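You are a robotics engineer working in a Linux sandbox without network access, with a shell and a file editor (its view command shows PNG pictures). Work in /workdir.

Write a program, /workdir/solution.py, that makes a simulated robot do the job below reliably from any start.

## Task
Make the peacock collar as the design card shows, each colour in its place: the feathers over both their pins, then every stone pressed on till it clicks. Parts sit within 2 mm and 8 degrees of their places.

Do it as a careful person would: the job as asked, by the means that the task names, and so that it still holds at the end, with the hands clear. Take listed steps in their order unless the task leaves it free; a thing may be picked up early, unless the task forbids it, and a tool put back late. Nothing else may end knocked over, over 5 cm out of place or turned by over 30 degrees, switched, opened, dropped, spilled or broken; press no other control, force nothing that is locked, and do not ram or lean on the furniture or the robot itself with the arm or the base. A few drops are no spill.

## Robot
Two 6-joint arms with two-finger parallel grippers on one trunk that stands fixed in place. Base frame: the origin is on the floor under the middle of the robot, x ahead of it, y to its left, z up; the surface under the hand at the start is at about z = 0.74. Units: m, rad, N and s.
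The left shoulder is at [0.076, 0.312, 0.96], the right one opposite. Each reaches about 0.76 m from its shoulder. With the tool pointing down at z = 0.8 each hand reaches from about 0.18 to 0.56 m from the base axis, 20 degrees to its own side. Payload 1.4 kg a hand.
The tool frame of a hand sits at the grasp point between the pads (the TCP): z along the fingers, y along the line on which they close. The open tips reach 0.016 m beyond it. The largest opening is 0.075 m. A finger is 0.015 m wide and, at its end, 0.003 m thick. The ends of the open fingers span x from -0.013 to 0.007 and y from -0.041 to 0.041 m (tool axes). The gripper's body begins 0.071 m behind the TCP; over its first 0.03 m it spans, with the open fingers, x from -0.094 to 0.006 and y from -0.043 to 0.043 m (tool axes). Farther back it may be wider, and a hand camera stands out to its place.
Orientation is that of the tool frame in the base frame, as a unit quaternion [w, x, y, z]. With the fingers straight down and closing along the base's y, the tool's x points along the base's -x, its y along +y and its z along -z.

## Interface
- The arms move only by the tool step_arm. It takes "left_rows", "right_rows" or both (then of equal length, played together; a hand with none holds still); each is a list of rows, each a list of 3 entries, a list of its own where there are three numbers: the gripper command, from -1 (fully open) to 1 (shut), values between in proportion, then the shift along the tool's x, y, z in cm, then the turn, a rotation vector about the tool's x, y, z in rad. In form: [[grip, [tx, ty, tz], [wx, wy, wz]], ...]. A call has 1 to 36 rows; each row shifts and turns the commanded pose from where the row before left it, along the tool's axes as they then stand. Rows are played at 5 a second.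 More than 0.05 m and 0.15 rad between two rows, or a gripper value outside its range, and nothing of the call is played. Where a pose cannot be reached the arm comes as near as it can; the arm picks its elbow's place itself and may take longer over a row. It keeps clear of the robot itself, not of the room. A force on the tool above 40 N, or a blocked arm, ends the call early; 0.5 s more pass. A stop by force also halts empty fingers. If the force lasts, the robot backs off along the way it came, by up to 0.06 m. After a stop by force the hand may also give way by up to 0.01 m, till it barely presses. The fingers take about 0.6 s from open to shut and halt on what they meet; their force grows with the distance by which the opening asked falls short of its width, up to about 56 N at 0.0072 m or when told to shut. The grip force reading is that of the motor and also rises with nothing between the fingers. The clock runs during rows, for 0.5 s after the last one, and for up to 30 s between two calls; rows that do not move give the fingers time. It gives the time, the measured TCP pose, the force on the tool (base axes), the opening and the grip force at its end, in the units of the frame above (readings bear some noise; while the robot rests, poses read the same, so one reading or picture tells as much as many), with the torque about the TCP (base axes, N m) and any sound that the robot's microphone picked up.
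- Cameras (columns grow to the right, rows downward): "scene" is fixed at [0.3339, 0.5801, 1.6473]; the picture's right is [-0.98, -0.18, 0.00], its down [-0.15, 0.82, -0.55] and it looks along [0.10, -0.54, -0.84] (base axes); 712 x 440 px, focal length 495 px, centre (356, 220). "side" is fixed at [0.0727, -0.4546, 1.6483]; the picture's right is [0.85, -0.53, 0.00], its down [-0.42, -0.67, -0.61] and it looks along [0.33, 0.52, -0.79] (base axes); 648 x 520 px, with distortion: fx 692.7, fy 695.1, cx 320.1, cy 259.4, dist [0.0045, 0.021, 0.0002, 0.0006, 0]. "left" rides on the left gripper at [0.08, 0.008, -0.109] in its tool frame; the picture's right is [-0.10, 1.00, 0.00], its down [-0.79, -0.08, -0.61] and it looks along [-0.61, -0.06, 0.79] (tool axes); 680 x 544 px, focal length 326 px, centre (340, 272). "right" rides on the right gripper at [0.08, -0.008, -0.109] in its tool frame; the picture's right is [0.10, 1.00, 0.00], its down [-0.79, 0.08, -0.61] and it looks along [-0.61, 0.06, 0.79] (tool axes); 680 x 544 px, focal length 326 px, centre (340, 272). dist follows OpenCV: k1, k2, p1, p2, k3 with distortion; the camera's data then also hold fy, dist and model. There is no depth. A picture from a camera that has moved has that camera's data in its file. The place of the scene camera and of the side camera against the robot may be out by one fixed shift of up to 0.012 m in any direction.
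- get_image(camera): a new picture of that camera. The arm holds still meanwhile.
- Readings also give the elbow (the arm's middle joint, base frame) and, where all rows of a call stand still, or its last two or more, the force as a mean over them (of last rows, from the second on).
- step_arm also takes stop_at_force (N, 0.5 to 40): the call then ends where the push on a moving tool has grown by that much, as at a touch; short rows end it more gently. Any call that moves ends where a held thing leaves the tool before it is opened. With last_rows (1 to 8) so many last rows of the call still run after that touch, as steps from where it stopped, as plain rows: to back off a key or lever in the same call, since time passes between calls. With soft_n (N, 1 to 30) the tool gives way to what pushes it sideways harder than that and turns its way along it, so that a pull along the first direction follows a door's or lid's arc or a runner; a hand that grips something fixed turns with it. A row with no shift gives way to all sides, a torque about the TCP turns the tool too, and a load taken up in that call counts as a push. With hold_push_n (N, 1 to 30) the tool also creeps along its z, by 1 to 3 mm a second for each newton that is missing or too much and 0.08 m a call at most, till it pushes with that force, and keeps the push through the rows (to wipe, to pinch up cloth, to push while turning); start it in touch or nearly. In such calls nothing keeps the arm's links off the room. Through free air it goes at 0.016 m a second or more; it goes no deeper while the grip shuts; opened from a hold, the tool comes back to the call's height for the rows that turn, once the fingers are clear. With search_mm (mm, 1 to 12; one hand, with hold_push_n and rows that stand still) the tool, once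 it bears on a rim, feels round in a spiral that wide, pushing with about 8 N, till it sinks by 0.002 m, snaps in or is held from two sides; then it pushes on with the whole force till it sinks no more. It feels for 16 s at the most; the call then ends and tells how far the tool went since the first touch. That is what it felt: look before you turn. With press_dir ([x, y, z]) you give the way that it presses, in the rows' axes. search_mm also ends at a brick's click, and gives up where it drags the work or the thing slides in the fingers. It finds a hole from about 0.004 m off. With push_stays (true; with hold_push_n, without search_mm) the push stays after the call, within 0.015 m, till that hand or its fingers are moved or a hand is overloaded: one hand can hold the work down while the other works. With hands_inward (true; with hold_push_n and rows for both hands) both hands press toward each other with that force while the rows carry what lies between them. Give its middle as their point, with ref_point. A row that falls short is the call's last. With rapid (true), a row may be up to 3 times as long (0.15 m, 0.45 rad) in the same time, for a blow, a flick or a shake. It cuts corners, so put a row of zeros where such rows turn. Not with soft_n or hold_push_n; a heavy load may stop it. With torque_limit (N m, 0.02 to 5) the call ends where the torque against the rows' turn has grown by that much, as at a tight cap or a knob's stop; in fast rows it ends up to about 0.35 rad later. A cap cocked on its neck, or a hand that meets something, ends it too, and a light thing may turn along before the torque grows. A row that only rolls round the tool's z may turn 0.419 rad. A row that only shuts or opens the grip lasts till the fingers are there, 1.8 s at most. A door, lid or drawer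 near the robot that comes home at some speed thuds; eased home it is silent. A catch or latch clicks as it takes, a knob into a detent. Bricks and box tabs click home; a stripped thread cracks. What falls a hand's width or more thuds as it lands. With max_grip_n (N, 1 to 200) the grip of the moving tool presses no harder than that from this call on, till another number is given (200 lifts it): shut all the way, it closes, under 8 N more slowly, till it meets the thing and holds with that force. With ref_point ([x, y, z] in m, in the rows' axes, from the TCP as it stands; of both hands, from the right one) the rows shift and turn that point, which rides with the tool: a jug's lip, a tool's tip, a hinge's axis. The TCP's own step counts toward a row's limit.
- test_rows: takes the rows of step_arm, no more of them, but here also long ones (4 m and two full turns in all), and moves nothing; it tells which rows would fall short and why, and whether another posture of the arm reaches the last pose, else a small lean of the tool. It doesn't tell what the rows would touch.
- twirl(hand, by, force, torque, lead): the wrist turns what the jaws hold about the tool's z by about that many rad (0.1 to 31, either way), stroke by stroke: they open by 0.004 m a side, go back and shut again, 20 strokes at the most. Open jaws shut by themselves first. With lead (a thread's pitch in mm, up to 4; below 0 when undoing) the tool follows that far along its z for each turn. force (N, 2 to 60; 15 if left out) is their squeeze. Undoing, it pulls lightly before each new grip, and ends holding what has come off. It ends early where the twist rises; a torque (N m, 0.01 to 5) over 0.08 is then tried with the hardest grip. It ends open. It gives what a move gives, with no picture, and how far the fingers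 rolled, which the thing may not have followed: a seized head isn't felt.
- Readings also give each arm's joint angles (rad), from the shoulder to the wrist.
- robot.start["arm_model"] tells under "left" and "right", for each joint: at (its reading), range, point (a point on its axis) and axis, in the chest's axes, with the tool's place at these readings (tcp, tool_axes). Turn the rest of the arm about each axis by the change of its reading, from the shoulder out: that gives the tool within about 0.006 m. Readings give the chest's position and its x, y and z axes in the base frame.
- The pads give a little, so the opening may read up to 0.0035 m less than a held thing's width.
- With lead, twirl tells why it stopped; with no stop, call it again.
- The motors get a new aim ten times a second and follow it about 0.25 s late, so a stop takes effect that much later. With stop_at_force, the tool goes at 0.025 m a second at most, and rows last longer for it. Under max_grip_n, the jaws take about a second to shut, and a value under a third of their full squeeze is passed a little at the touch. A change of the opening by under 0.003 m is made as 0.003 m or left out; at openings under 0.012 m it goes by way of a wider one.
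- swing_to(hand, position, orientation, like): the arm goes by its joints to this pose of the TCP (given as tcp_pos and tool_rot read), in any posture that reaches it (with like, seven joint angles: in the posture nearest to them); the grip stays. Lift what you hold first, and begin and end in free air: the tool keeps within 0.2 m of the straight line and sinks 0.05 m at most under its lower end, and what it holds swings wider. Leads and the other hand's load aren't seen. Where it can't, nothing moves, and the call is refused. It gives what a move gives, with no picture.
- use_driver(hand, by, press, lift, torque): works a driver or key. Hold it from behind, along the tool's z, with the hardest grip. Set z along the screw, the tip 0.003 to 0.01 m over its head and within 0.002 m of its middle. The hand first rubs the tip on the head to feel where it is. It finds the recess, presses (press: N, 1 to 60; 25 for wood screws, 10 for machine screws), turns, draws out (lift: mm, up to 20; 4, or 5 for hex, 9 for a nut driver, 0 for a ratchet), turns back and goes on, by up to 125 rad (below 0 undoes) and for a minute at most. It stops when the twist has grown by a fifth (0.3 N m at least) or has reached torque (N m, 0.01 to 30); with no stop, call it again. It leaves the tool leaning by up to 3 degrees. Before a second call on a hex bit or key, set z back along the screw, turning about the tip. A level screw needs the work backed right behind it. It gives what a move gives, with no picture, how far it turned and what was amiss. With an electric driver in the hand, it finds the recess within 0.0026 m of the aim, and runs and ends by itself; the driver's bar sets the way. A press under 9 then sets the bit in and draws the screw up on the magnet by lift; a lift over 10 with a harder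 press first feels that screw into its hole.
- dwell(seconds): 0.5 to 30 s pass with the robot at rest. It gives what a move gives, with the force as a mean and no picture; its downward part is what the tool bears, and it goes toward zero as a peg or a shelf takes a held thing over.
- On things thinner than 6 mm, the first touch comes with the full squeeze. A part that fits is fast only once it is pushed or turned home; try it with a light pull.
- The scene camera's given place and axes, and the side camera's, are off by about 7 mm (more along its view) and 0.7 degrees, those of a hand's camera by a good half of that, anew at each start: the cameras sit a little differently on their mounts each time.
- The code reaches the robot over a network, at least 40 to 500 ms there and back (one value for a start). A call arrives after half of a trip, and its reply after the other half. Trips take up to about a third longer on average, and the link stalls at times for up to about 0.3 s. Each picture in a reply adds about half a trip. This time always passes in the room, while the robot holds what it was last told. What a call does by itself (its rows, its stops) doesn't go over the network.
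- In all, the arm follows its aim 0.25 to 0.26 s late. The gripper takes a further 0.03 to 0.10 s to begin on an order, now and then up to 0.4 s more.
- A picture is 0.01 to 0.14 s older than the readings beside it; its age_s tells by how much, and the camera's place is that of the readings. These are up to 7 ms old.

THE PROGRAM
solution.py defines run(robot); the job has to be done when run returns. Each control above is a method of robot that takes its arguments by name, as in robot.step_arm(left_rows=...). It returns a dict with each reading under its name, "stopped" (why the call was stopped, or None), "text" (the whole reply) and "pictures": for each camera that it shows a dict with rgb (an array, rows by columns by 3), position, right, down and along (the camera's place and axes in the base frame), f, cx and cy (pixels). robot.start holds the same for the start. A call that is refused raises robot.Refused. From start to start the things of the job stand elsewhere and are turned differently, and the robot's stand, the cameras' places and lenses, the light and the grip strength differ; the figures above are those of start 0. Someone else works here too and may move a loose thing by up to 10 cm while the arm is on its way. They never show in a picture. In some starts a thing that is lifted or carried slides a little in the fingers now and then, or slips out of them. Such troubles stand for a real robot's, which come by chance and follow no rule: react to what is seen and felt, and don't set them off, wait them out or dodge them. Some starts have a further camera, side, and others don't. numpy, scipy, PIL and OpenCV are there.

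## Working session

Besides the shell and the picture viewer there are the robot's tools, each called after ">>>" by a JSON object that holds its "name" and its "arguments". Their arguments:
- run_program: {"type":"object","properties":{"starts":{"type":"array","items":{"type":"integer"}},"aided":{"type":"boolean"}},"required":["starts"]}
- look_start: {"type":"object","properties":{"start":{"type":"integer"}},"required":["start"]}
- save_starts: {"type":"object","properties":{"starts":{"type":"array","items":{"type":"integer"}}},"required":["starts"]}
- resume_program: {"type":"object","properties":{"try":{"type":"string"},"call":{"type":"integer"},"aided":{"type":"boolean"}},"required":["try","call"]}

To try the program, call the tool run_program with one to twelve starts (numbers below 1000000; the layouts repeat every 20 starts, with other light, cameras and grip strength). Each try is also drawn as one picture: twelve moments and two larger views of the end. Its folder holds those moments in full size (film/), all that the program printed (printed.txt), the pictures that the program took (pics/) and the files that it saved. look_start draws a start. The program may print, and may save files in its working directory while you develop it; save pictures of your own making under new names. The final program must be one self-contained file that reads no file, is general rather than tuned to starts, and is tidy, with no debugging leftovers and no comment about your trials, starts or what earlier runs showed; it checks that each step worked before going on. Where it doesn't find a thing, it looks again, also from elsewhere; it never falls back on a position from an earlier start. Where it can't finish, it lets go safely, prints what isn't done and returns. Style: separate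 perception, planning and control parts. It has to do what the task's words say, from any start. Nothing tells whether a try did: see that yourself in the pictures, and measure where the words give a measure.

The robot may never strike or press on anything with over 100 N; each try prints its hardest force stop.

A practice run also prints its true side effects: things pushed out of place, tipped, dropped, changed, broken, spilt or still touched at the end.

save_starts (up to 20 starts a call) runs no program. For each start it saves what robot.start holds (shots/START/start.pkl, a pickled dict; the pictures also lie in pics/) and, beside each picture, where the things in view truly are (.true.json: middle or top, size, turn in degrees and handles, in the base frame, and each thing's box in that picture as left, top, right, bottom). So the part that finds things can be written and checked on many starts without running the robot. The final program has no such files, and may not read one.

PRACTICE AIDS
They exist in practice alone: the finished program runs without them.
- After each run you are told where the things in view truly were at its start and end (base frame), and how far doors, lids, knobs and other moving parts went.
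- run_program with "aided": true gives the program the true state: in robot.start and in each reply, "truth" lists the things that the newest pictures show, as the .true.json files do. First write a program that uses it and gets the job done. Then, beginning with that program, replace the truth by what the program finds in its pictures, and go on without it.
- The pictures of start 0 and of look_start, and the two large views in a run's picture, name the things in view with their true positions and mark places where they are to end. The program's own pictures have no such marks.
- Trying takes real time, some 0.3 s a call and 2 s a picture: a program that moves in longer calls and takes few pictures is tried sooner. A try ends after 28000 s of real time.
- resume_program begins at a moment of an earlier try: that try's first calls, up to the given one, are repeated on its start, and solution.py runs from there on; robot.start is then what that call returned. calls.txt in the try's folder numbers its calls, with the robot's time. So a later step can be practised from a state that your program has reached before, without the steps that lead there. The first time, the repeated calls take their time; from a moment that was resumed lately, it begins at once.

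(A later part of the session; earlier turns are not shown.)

View /workdir/tmp/m0.png

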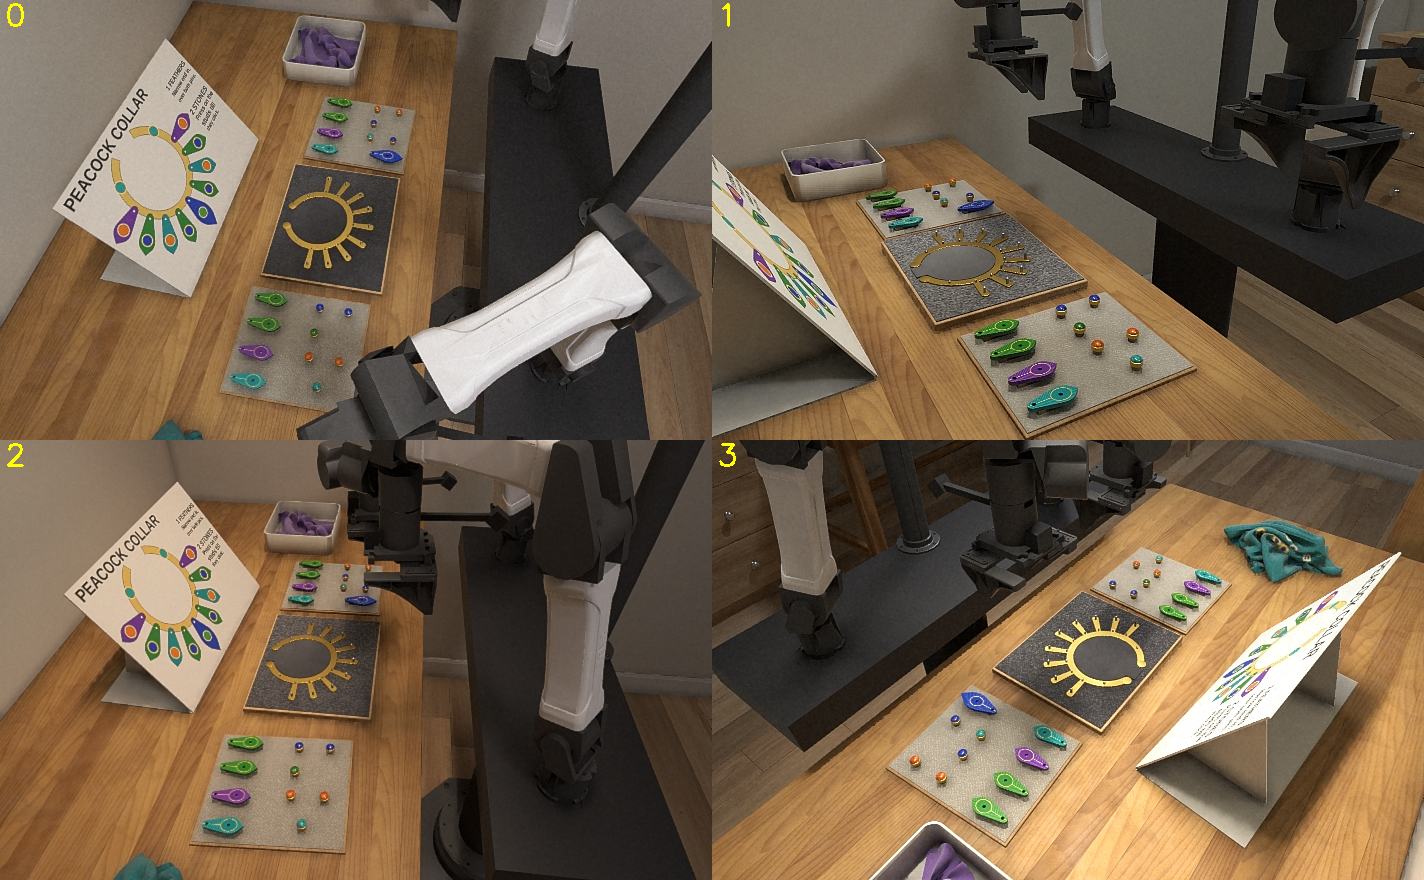

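View /workdir/tmp/m1.png

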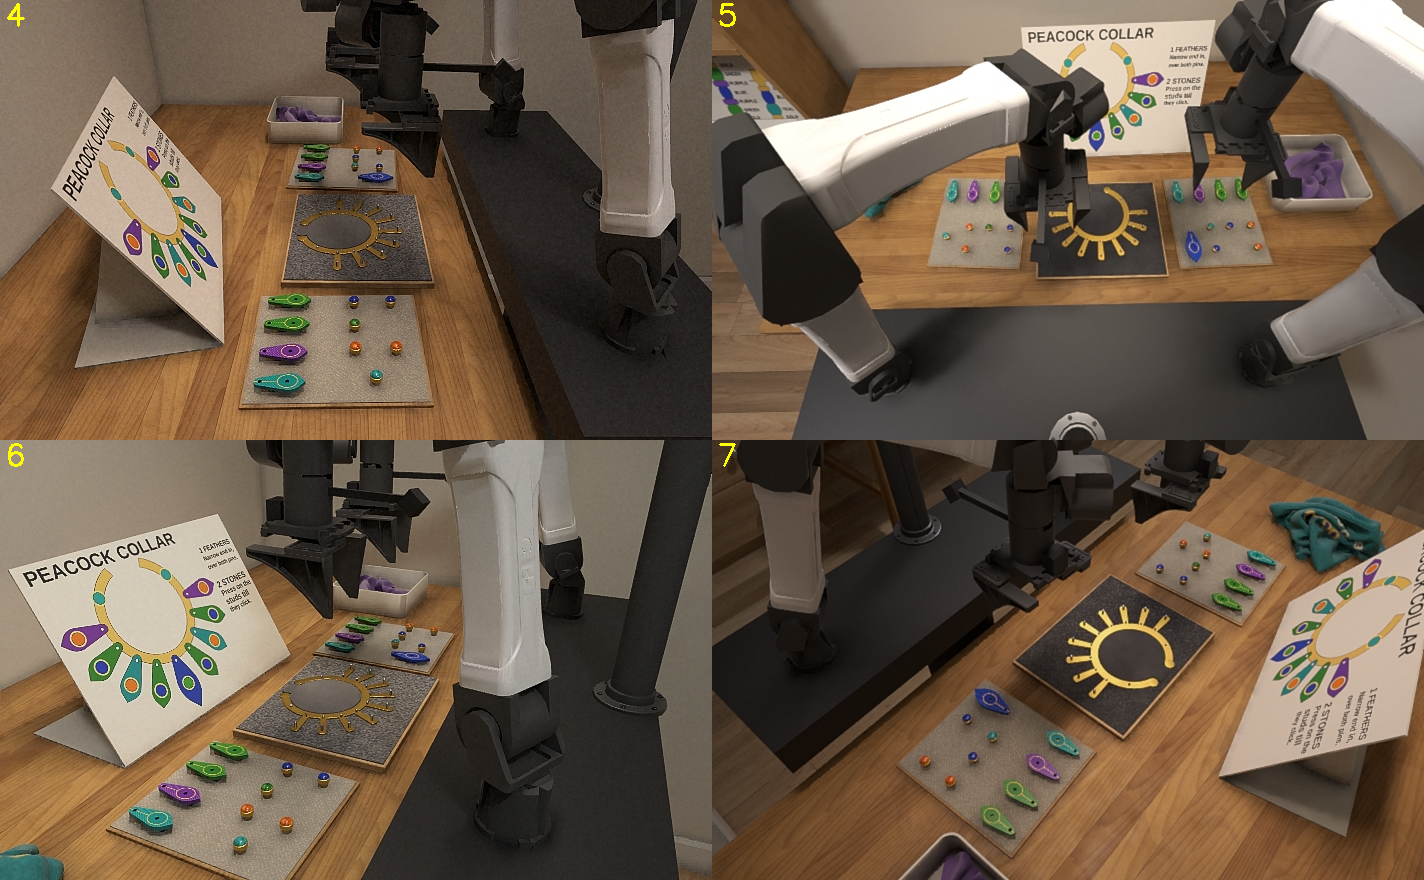

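View /workdir/tmp/m2.png

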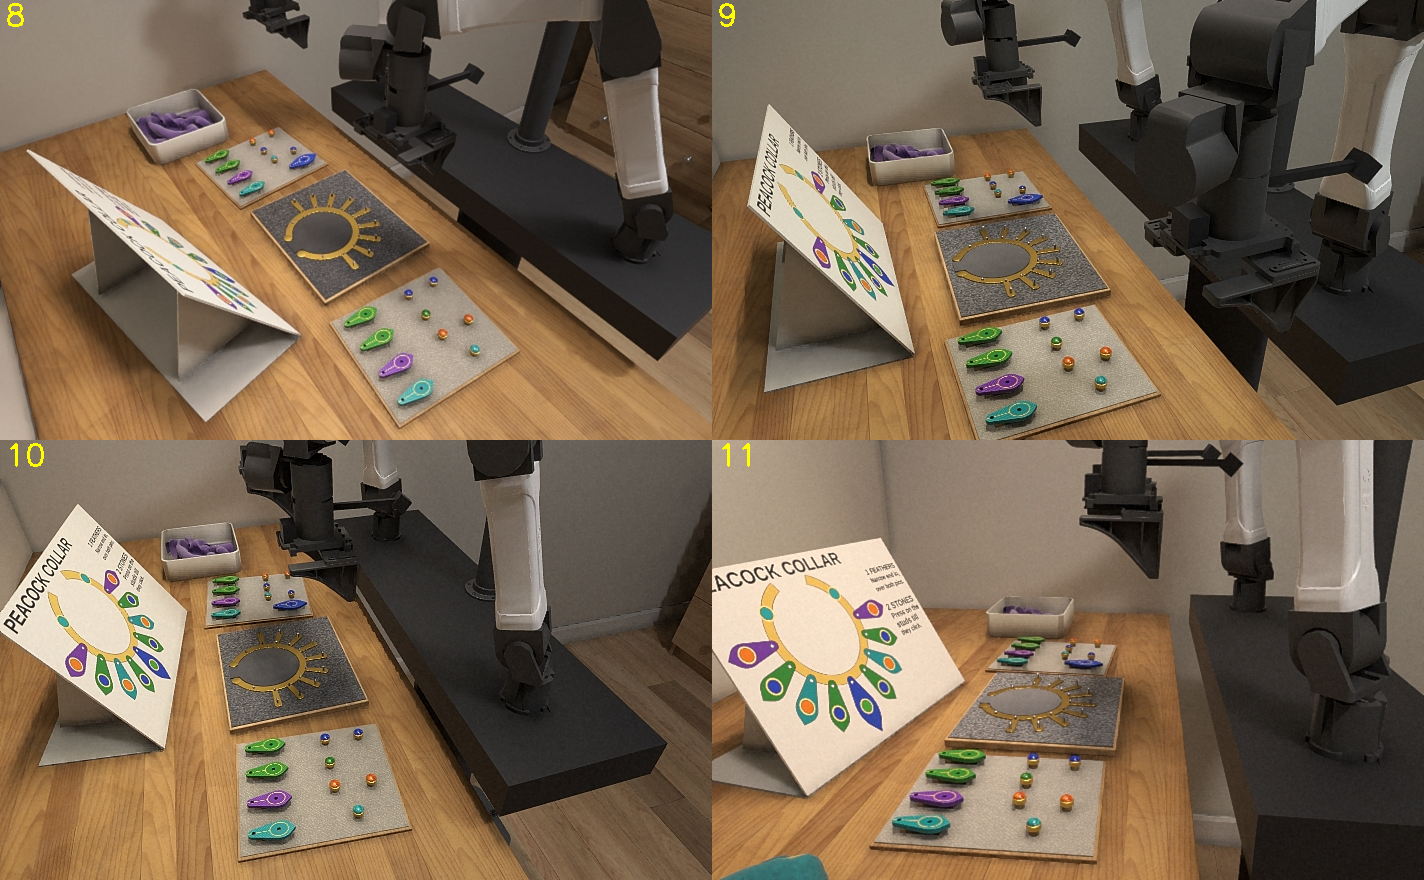

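View /workdir/tmp/m3.png

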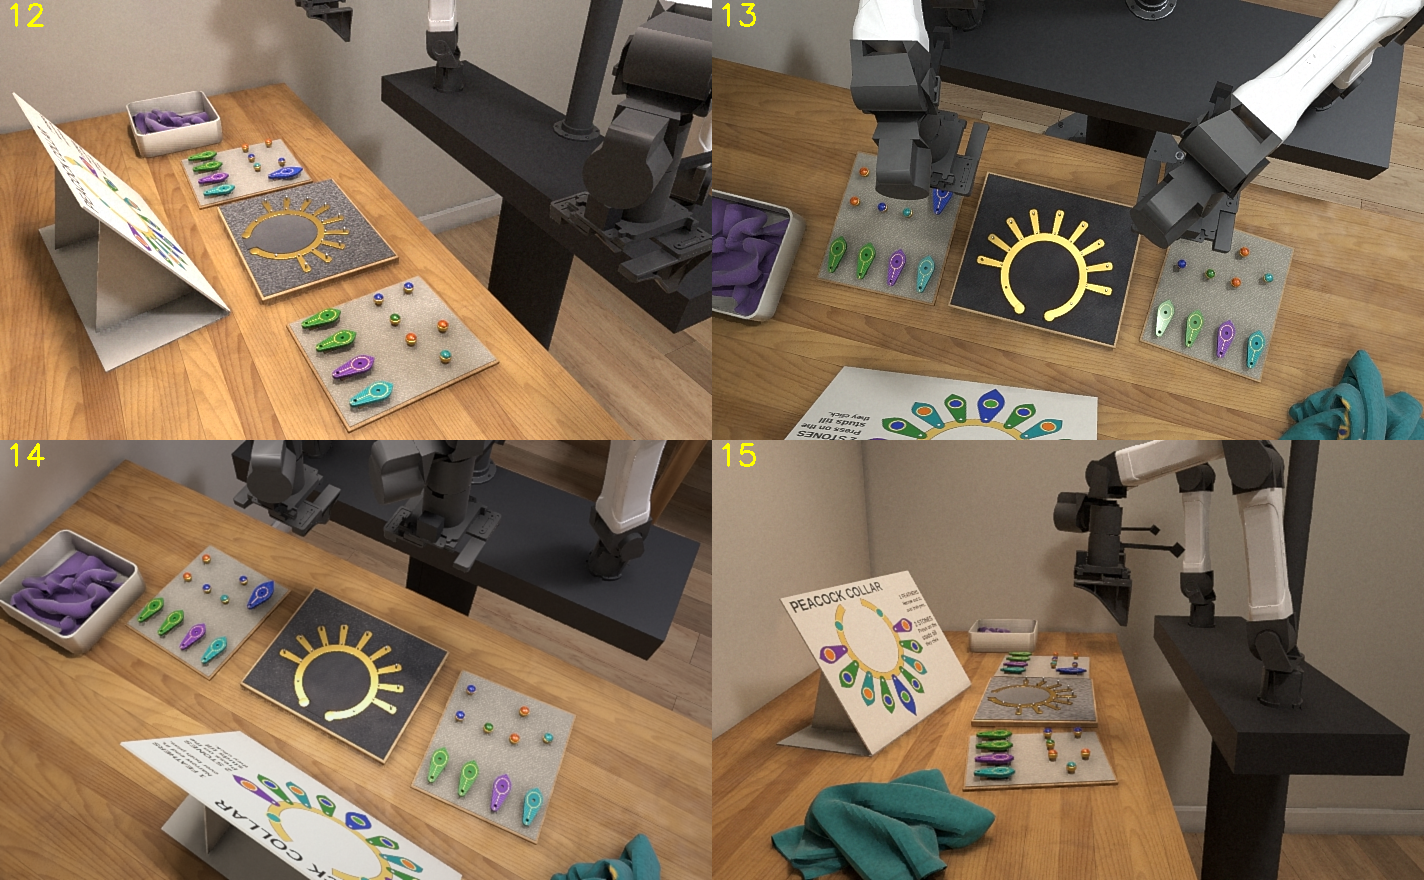

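View /workdir/tmp/m4.png

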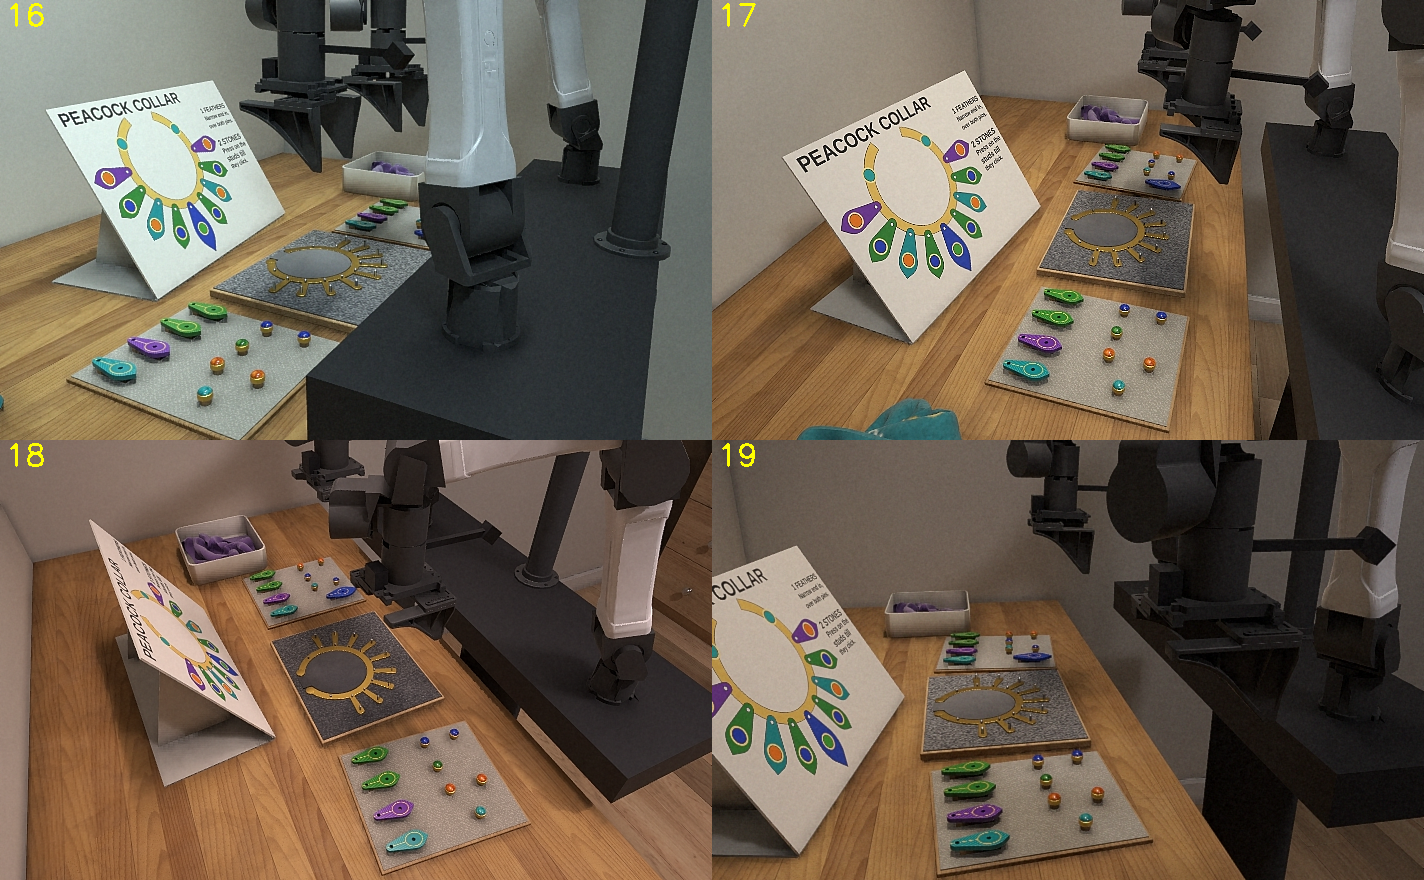

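```bash
cd /workdir; cat > tmp/tr.py <<'E'
import json,glob,numpy as np,pickle
for s in range(20):
    T={}
    for f in glob.glob(f'shots/{s}/pics/*.true.json'):
        for t in json.load(open(f))['things']:
            T[(t['name'],tuple(t['centre']))]=t
    d=pickle.load(open(f'shots/{s}/start.pkl','rb'))
    print(s,len(T),sorted(set(k[0] for k in T)), d['chest position'], d['left_tcp_pos'],d['right_tcp_pos'])
    L=[t for t in T.values() if t['name']=='feather drop']
    L.sort(key=lambda t:t['centre'][1])
    print('   ',[(t['centre'][:2],t['yaw']) for t in (L[0],L[3],L[4],L[-1])], L[0]['foot_top_z'])
    for t in T.values():
        if t['name'] not in ('feather drop','snap stone','large feather drop'): print('      ',t)
E
python3 tmp/tr.py
python3 -c "
import pickle,cv2
d=pickle.load(open('shots/6/start.pkl','rb'))
im=d['pictures']['scene']['rgb'][60:340,0:300,::-1]
cv2.imwrite('tmp/a.png',cv2.resize(im,None,fx=3.5,fy=3.5,interpolation=cv2.INTER_CUBIC))
"
```

```text
0 16 ['feather drop', 'large feather drop', 'snap stone'] [0.0, 0.0001, 0.9601] [0.2526, 0.4769, 0.9681] [0.2737, -0.4532, 0.9675]
    [([0.521, -0.318], 178.0), ([0.527, -0.162], 178.0), ([0.551, 0.228], -180.0), ([0.551, 0.384], -180.0)] [0.755, 0.761]
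1 16 ['feather drop', 'large feather drop', 'snap stone'] [0.0, -0.0, 0.9599] [0.27, 0.4527, 1.0149] [0.3059, -0.1319, 0.9982]
    [([0.534, -0.362], -178.0), ([0.529, -0.206], -178.0), ([0.52, 0.186], -180.0), ([0.52, 0.342], -180.0)] [0.755, 0.761]
2 16 ['feather drop', 'large feather drop', 'snap stone'] [0.0001, -0.0, 0.9599] [0.2616, 0.0746, 1.0208] [0.3118, -0.1209, 0.9703]
    [([0.544, -0.372], -179.0), ([0.541, -0.216], -179.0), ([0.558, 0.211], -177.0), ([0.55, 0.366], -177.0)] [0.755, 0.761]
3 16 ['feather drop', 'large feather drop', 'snap stone'] [0.0001, 0.0001, 0.96] [0.3112, 0.1198, 0.9933] [0.3083, -0.1237, 0.9943]
    [([0.436, -0.325], -176.0), ([0.426, -0.17], -176.0), ([0.439, 0.225], 178.0), ([0.443, 0.381], 178.0)] [0.755, 0.761]
4 16 ['feather drop', 'large feather drop', 'snap stone'] [-0.0002, 0.0002, 0.9599] [0.2694, 0.0574, 0.9696] [0.3329, -0.2119, 0.9689]
    [([0.459, -0.435], 177.0), ([0.467, -0.279], 177.0), ([0.468, 0.129], -179.0), ([0.465, 0.285], -179.0)] [0.755, 0.761]
5 16 ['feather drop', 'large feather drop', 'snap stone'] [-0.0, -0.0001, 0.9602] [0.2718, 0.0434, 0.9696] [0.3161, -0.236, 1.0077]
    [([0.456, -0.418], -179.0), ([0.453, -0.262], -179.0), ([0.461, 0.133], 177.0), ([0.469, 0.289], 177.0)] [0.755, 0.761]
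6 16 ['feather drop', 'large feather drop', 'snap stone'] [-0.0, 0.0, 0.9602] [0.3057, 0.1353, 0.9927] [0.3423, -0.1979, 0.9693]
    [([0.46, -0.367], -180.0), ([0.46, -0.211], -180.0), ([0.457, 0.183], 178.0), ([0.463, 0.338], 178.0)] [0.755, 0.761]
7 16 ['feather drop', 'large feather drop', 'snap stone'] [-0.0, -0.0, 0.9598] [0.3203, 0.2217, 0.9689] [0.2691, -0.0597, 0.9689]
    [([0.427, -0.285], -177.0), ([0.419, -0.13], -177.0), ([0.465, 0.307], -177.0), ([0.458, 0.463], -177.0)] [0.755, 0.761]
8 16 ['feather drop', 'large feather drop', 'snap stone'] [-0.0001, -0.0002, 0.9598] [0.2742, 0.0116, 0.97] [0.2027, -0.5199, 0.9692]
    [([0.463, -0.475], -175.0), ([0.45, -0.319], -175.0), ([0.456, 0.093], 175.0), ([0.468, 0.248], 175.0)] [0.755, 0.761]
9 16 ['feather drop', 'large feather drop', 'snap stone'] [0.0, -0.0, 0.9601] [0.2873, 0.4205, 0.9665] [0.3364, -0.2064, 0.9695]
    [([0.482, -0.43], -179.0), ([0.479, -0.274], -179.0), ([0.517, 0.133], -177.0), ([0.51, 0.289], -177.0)] [0.755, 0.761]
10 16 ['feather drop', 'large feather drop', 'snap stone'] [0.0001, -0.0, 0.9599] [0.265, 0.0647, 0.9696] [0.2993, -0.1445, 1.013]
    [([0.445, -0.382], 175.0), ([0.459, -0.227], 175.0), ([0.436, 0.187], 175.0), ([0.451, 0.343], 175.0)] [0.755, 0.761]
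11 16 ['feather drop', 'large feather drop', 'snap stone'] [0.0, -0.0001, 0.96] [0.2552, 0.0849, 1.0039] [0.2532, -0.0987, 1.0222]
    [([0.513, -0.376], 177.0), ([0.52, -0.221], 177.0), ([0.494, 0.182], -178.0), ([0.489, 0.338], -178.0)] [0.755, 0.761]
12 16 ['feather drop', 'large feather drop', 'snap stone'] [0.0, -0.0003, 0.96] [0.2802, 0.4351, 0.9663] [0.241, -0.4865, 0.9672]
    [([0.616, -0.417], 179.0), ([0.618, -0.261], 179.0), ([0.571, 0.162], -178.0), ([0.565, 0.318], -178.0)] [0.755, 0.761]
13 16 ['feather drop', 'large feather drop', 'snap stone'] [0.0001, 0.0001, 0.96] [0.3171, 0.1122, 0.9689] [0.3232, -0.226, 0.9689]
    [([0.499, -0.417], -178.0), ([0.495, -0.262], -178.0), ([0.47, 0.146], 175.0), ([0.483, 0.301], 175.0)] [0.755, 0.761]
14 16 ['feather drop', 'large feather drop', 'snap stone'] [-0.0001, -0.0001, 0.9601] [0.2659, 0.0722, 1.0054] [0.2958, -0.1548, 0.969]
    [([0.497, -0.392], 176.0), ([0.507, -0.236], 176.0), ([0.497, 0.205], -175.0), ([0.484, 0.36], -175.0)] [0.755, 0.761]
15 16 ['feather drop', 'large feather drop', 'snap stone'] [-0.0, 0.0, 0.96] [0.3043, 0.136, 0.9688] [0.257, -0.4729, 0.967]
    [([0.532, -0.368], 178.0), ([0.538, -0.212], 178.0), ([0.533, 0.208], -173.0), ([0.514, 0.363], -173.0)] [0.755, 0.761]
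16 16 ['feather drop', 'large feather drop', 'snap stone'] [-0.0001, -0.0001, 0.9598] [0.2985, 0.1496, 0.9692] [0.3092, -0.1254, 0.9695]
    [([0.419, -0.322], -179.0), ([0.418, -0.166], -179.0), ([0.441, 0.236], -180.0), ([0.44, 0.392], -180.0)] [0.755, 0.761]
17 16 ['feather drop', 'large feather drop', 'snap stone'] [0.0001, -0.0001, 0.9601] [0.267, 0.0529, 0.9701] [0.3286, -0.2178, 0.9689]
    [([0.49, -0.436], 173.0), ([0.508, -0.281], 173.0), ([0.474, 0.14], 177.0), ([0.483, 0.296], 177.0)] [0.755, 0.761]
18 16 ['feather drop', 'large feather drop', 'snap stone'] [0.0001, 0.0001, 0.9599] [0.3117, 0.1287, 0.9694] [0.2941, -0.1577, 1.0134]
    [([0.429, -0.394], -180.0), ([0.428, -0.238], -180.0), ([0.427, 0.19], 173.0), ([0.444, 0.345], 173.0)] [0.755, 0.761]
19 16 ['feather drop', 'large feather drop', 'snap stone'] [0.0001, -0.0, 0.9599] [0.2748, 0.449, 0.968] [0.306, -0.1322, 0.9683]
    [([0.512, -0.387], 174.0), ([0.527, -0.232], 174.0), ([0.526, 0.189], -176.0), ([0.515, 0.345], -176.0)] [0.755, 0.761]
```

View /workdir/tmp/a.png

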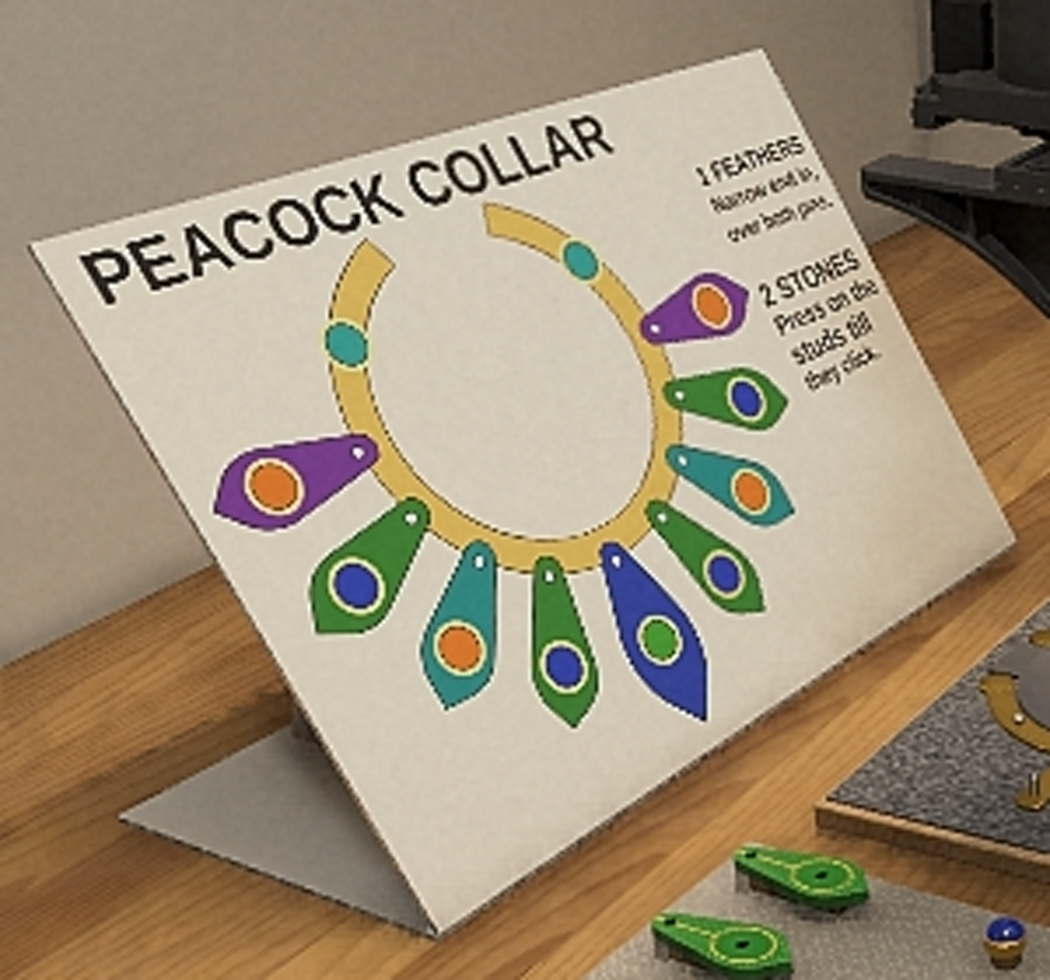

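>>> {"name": "look_start", "arguments": {"start": 13}}

```text
time_s: 0.0
left_tcp_pos: [0.3171, 0.1122, 0.9689]
left_tool_rot: [0.006, 0.0, 1.0, 0.004]
left_ft_force: [0.2, 0.1, -0.3]
left_torque: [-0.01, -0.03, 0.0]
left_gripper_width: 0.075
left_gripper_force: 0.1
left_joint angles: [0.564, 0.312, 0.0, 1.504, 1.319, 1.583, 0.564]
left_elbow: [0.145, 0.246, 1.211]
right_tcp_pos: [0.3232, -0.226, 0.9689]
right_tool_rot: [0.004, -0.002, 1.0, 0.006]
right_ft_force: [0.1, -0.2, 0.0]
right_torque: [-0.01, -0.02, 0.04]
right_gripper_width: 0.075
right_gripper_force: 0.2
right_joint angles: [0.23, 0.159, 0.0, 1.696, 1.276, 1.56, 0.227]
right_elbow: [0.1201, -0.286, 1.2209]
chest position: [0.0001, 0.0001, 0.96]
chest axes: [[1.0, 0.0, 0.0], [0.0, 1.0, 0.0], [0.0, 0.0, 1.0]]
pictures: runs/002_start13/pics/000_scene.png, runs/002_start13/pics/000_right.png, runs/002_start13/pics/000_left.png, runs/002_start13/pics/000_side.png
```

View /workdir/runs/002_start13/pics/000_left.png

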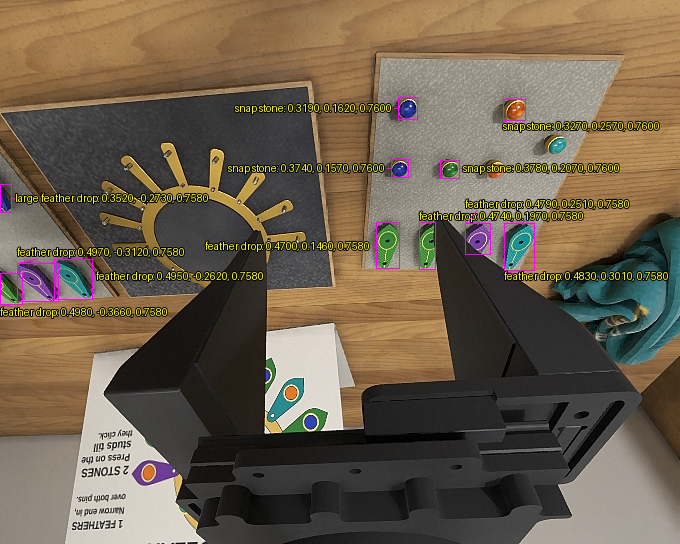

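```bash
cd /workdir; python3 -c "
import pickle,cv2
d=pickle.load(open('shots/13/start.pkl','rb'))
im=d['pictures']['scene']['rgb'][140:400,90:600,::-1]
cv2.imwrite('tmp/a.png',cv2.resize(im,None,fx=3,fy=3,interpolation=cv2.INTER_CUBIC))
"; ls -R runs | head -30
```

```text
runs:
002_start13

runs/002_start13:
pics

runs/002_start13/pics:
000_left.json
000_left.png
000_right.json
000_right.png
000_scene.json
000_scene.png
000_side.json
000_side.png
```

View /workdir/tmp/a.png

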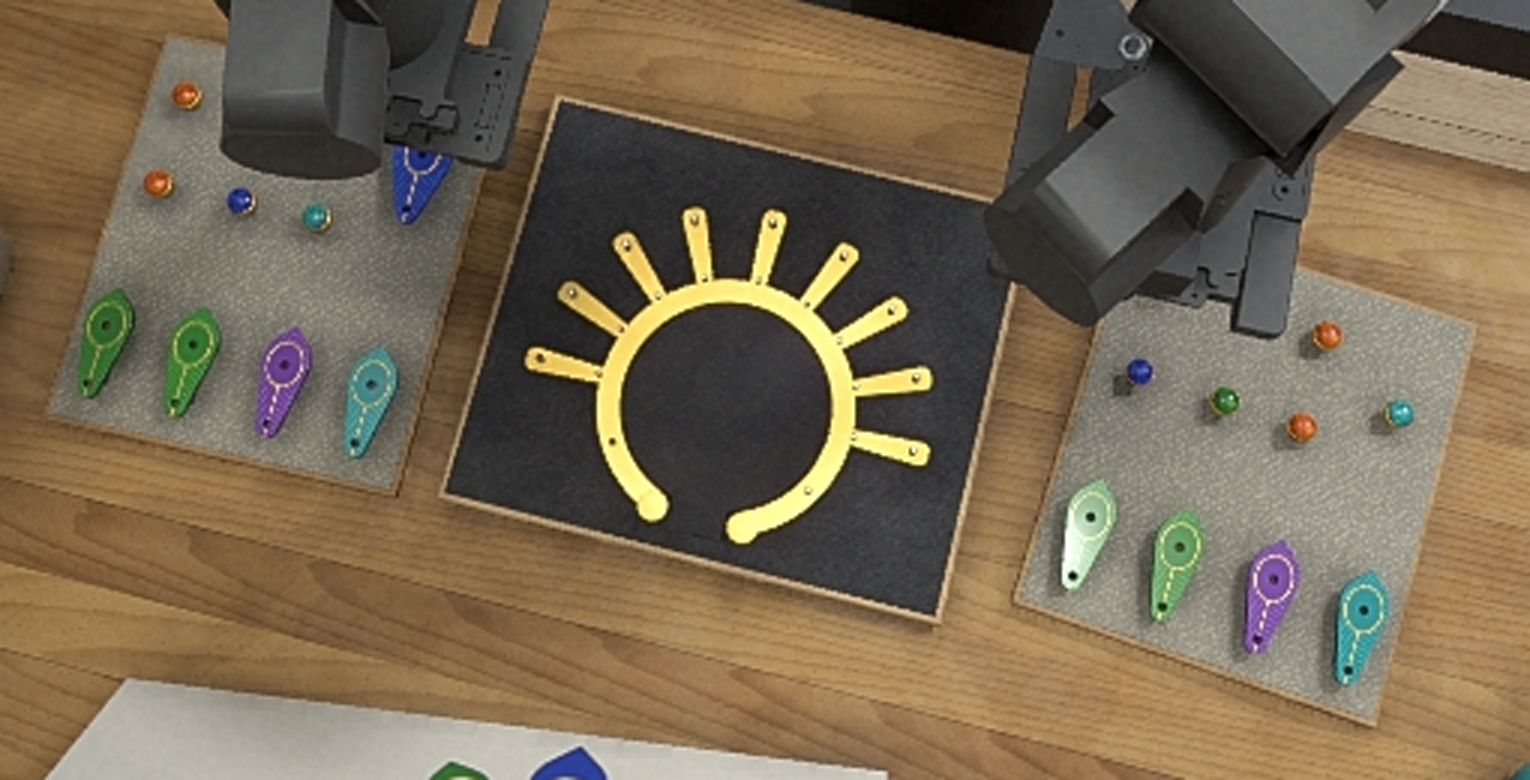

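```bash
cd /workdir; cat > solution.py <<'E'
import numpy as np, pickle, time, os, sys
from scipy.spatial.transform import Rotation as Rot
LOG=[]
def q2R(q): return Rot.from_quat([q[1],q[2],q[3],q[0]]).as_matrix()
def down(yaw): return Rot.from_euler('z',yaw).as_matrix()@np.diag([-1.,1,-1])
def run(robot):
    print(os.getcwd(), sys.version, dir(robot))
    r=robot.start
    h='left'
    P=np.array(r[h+'_tcp_pos']);R=q2R(r[h+'_tool_rot'])
    def call(name,**kw):
        t=time.time()
        r=getattr(robot,name)(**kw)
        LOG.append((name,kw,r,P.copy(),R.copy()))
        print(name,'t',r.get('time_s'),'real %.1f'%(time.time()-t),'pics',list(r.get('pictures',{})),r.get('stopped'))
        if h+'_tcp_pos' in r:
            print('   err mm',np.round((np.array(r[h+'_tcp_pos'])-P)*1000,1),'rot',np.round(np.degrees(Rot.from_matrix(q2R(r[h+'_tool_rot'])@R.T).as_rotvec()),2),r[h+'_ft_force'],r[h+'_gripper_width'])
        return r
    def move(p,Rn,g=-1,n=None,hold=0):
        nonlocal P,R
        p=np.array(p,float)
        w=Rot.from_matrix(R.T@Rn).as_rotvec()
        n=n or int(max(1,np.ceil(np.linalg.norm(p-P)/0.03),np.ceil(np.linalg.norm(w)/0.12)))
        rows=[];d=(p-P)/n
        for i in range(n):
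            rows.append([g,list(R.T@d*100),list(w/n)]);R=R@Rot.from_rotvec(w/n).as_matrix()
        rows+=[[g,[0,0,0],[0,0,0]]]*hold
        P=p
        return call('step_arm',**{h+'_rows':rows})
    r=move(P,R);print(r['text'])
    r=move([0.42,0.2,0.90],down(0));print(r['text'])
    r=call('get_image',camera=h);print(r['text'],list(r))
    move([0.42,0.2,0.90],down(0))
    move([0.47,0.197,0.83],down(0));call('get_image',camera=h)
    move([0.47,0.197,0.80],down(0),g=0);call('get_image',camera=h)
    move([0.378,0.207,0.80],down(0),g=0);call('get_image',camera=h)
    move([0.378,0.207,0.85],down(0),g=1,hold=3);call('get_image',camera=h)
    move([0.40,-0.04,0.90],down(0));call('get_image',camera=h)
    move([0.40,-0.04,0.85],down(0));call('get_image',camera=h)
    move([0.37,-0.04,0.81],down(0));call('get_image',camera=h)
    move([0.42,0.02,0.81],down(-1.0));call('get_image',camera=h)
    for d in ([1,0,0],[1,0,0],[1,0,0],[-1,0,0],[-1,0,0],[-1,0,0],[-1,0,0],[-2,0,0],[-2,0,0],[0,1,0],[0,1,0],[0,1,0],[0,2,0],[0,-1,0],[0,-2,0],[0,-2,0],[0,0,1],[0,0,2],[0,0,2],[0,0,2],[0,0,-2],[0,0,-2],[0,0,-2]):
        print(d);move(P+np.array(d)*1e-3,R)
    r=call('dwell',seconds=2);print(r['text'])
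    move([0.42,0.1,0.95],down(0));call('get_image',camera=h)
    pickle.dump(LOG,open('log.pkl','wb'))
E
```

```text
(no output)
```

>>> {"name": "run_program", "arguments": {"starts": [13], "aided": true}}

```text
start 13: the program ran to its end; ended at 44 s after 46 calls; force stops 0; side effects: none; picture: runs/003_start13/film.png
truly, at the start (base frame, m): large feather drop middle [0.352, -0.273, 0.758], turned -178.0 degrees; feather drop middle [0.474, 0.197, 0.758], turned 175.0 degrees; feather drop middle [0.498, -0.366, 0.758], turned -178.0 degrees; feather drop middle [0.483, 0.301, 0.758], turned 175.0 degrees; feather drop middle [0.495, -0.262, 0.758], turned -178.0 degrees; feather drop middle [0.47, 0.146, 0.758], turned 175.0 degrees; feather drop middle [0.499, -0.417, 0.758], turned -178.0 degrees; feather drop middle [0.479, 0.251, 0.758], turned 175.0 degrees; feather drop middle [0.497, -0.312, 0.758], turned -178.0 degrees; snap stone middle [0.378, 0.207, 0.76], turned 85.0 degrees; snap stone middle [0.319, 0.162, 0.76], turned 85.0 degrees; snap stone middle [0.402, -0.367, 0.76], turned 92.0 degrees; snap stone middle [0.327, 0.257, 0.76], turned 85.0 degrees; snap stone middle [0.348, -0.418, 0.76], turned 92.0 degrees; snap stone middle [0.374, 0.157, 0.76], turned 85.0 degrees; snap stone middle [0.345, -0.323, 0.76], turned 92.0 degrees
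truly, at the end (base frame, m): large feather drop middle [0.352, -0.273, 0.758], turned -178.0 degrees; feather drop middle [0.474, 0.197, 0.758], turned 175.0 degrees; feather drop middle [0.498, -0.366, 0.758], turned -178.0 degrees; feather drop middle [0.483, 0.301, 0.758], turned 175.0 degrees; feather drop middle [0.495, -0.262, 0.758], turned -178.0 degrees; feather drop middle [0.47, 0.146, 0.758], turned 175.0 degrees; feather drop middle [0.499, -0.417, 0.758], turned -178.0 degrees; feather drop middle [0.479, 0.251, 0.758], turned 175.0 degrees; feather drop middle [0.497, -0.312, 0.758], turned -178.0 degrees; snap stone middle [0.378, 0.207, 0.76], turned 85.0 degrees; snap stone middle [0.319, 0.162, 0.76], turned 85.0 degrees; snap stone middle [0.402, -0.367, 0.76], turned 92.0 degrees; snap stone middle [0.327, 0.257, 0.76], turned 85.0 degrees; snap stone middle [0.348, -0.418, 0.76], turned 92.0 degrees; snap stone middle [0.374, 0.157, 0.76], turned 85.0 degrees; snap stone middle [0.345, -0.323, 0.76], turned 92.0 degrees
6 pics [] None
   err mm [ -5.5  18.4 -10.2] rot [0.75 0.9  0.32] [1.3, -1.7, -0.1] 0.075
[0, 2, 0]
step_arm t 29.4 real 0.6 pics [] None
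   err mm [-6.1 17.6 -9.8] rot [0.75 0.9  0.32] [1.7, -1.9, -0.7] 0.075
[0, -1, 0]
step_arm t 30.3 real 0.6 pics [] None
   err mm [-6.2 18.5 -9.9] rot [0.75 0.9  0.32] [0.5, -1.2, -0.5] 0.075
[0, -2, 0]
step_arm t 31.2 real 0.6 pics [] None
   err mm [-7.2 19.6 -9.9] rot [0.85 0.84 0.17] [-1.7, 1.0, -0.1] 0.075
[0, -2, 0]
step_arm t 32.0 real 0.8 pics [] None
   err mm [-6.6 21.  -9.6] rot [0.75 0.9  0.07] [-0.9, -0.5, -0.6] 0.075
[0, 0, 1]
step_arm t 32.9 real 0.6 pics [] None
   err mm [ -6.6  21.  -10.5] rot [0.75 0.9  0.07] [-1.4, 0.4, -0.3] 0.075
[0, 0, 2]
step_arm t 33.7 real 0.6 pics [] None
   err mm [-4.3 18.5 -9.9] rot [0.48 0.39 0.07] [0.5, 0.5, -1.2] 0.075
[0, 0, 2]
step_arm t 34.6 real 0.6 pics [] None
   err mm [ -4.3  19.  -11.4] rot [0.53 0.49 0.07] [-0.5, 0.2, -1.8] 0.075
[0, 0, 2]
step_arm t 35.5 real 0.6 pics [] None
   err mm [ -4.6  19.5 -12.6] rot [0.59 0.59 0.07] [-0.4, 0.3, -0.8] 0.075
[0, 0, -2]
step_arm t 36.3 real 0.6 pics [] None
   err mm [ -4.8  18.8 -11. ] rot [0.69 0.54 0.07] [-1.4, 1.6, -0.1] 0.075
[0, 0, -2]
step_arm t 37.2 real 0.8 pics [] None
   err mm [-4.6 18.7 -8.9] rot [0.53 0.49 0.07] [0.4, 0.2, -0.1] 0.075
[0, 0, -2]
step_arm t 38.0 real 0.7 pics [] None
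   err mm [-4.4 19.  -7.1] rot [0.53 0.49 0.07] [0.0, -0.3, -0.2] 0.075
dwell t 40.7 real 1.6 pics [] None
   err mm [-4.3 19.  -6.9] rot [0.48 0.39 0.07] [-0.2, -1.1, -0.5] 0.075
time_s: 40.7
left_tcp_pos: [0.4107, 0.039, 0.8041]
left_tool_rot: [-0.005, 0.479, 0.878, 0.002]
left_ft_force: [-0.2, -1.1, -0.5]
left_mean force: [0.33, -0.28, -0.11]
left_torque: [0.01, 0.0, 0.01]
left_gripper_width: 0.075
left_gripper_force: 0.1
left_joint angles: [0.674, 0.97, 0.0, 1.103, 1.08, 1.573, -0.325]
left_elbow: [0.246, 0.152, 1.109]
right_tcp_pos: [0.3232, -0.2261, 0.9689]
right_tool_rot: [0.004, -0.002, 1.0, 0.006]
right_ft_force: [-0.9, -0.6, -0.3]
right_mean force: [-0.05, -0.05, -0.01]
right_torque: [-0.01, -0.01, -0.01]
right_gripper_width: 0.075
right_gripper_force: 0.0
right_joint angles: [0.23, 0.159, 0.0, 1.696, 1.276, 1.56, 0.227]
right_elbow: [0.1201, -0.286, 1.2209]
chest position: [0.0001, 0.0001, 0.96]
chest axes: [[1.0, 0.0, 0.0], [0.0, 1.0, 0.0], [0.0, 0.0, 1.0]]
step_arm t 43.3 real 1.8 pics [] None
   err mm [ -4.1  15.2 -13.9] rot [ 0.69  0.57 -0.57] [1.4, -0.9, -0.1] 0.075
get_image t None real 0.8 pics ['left'] None
```

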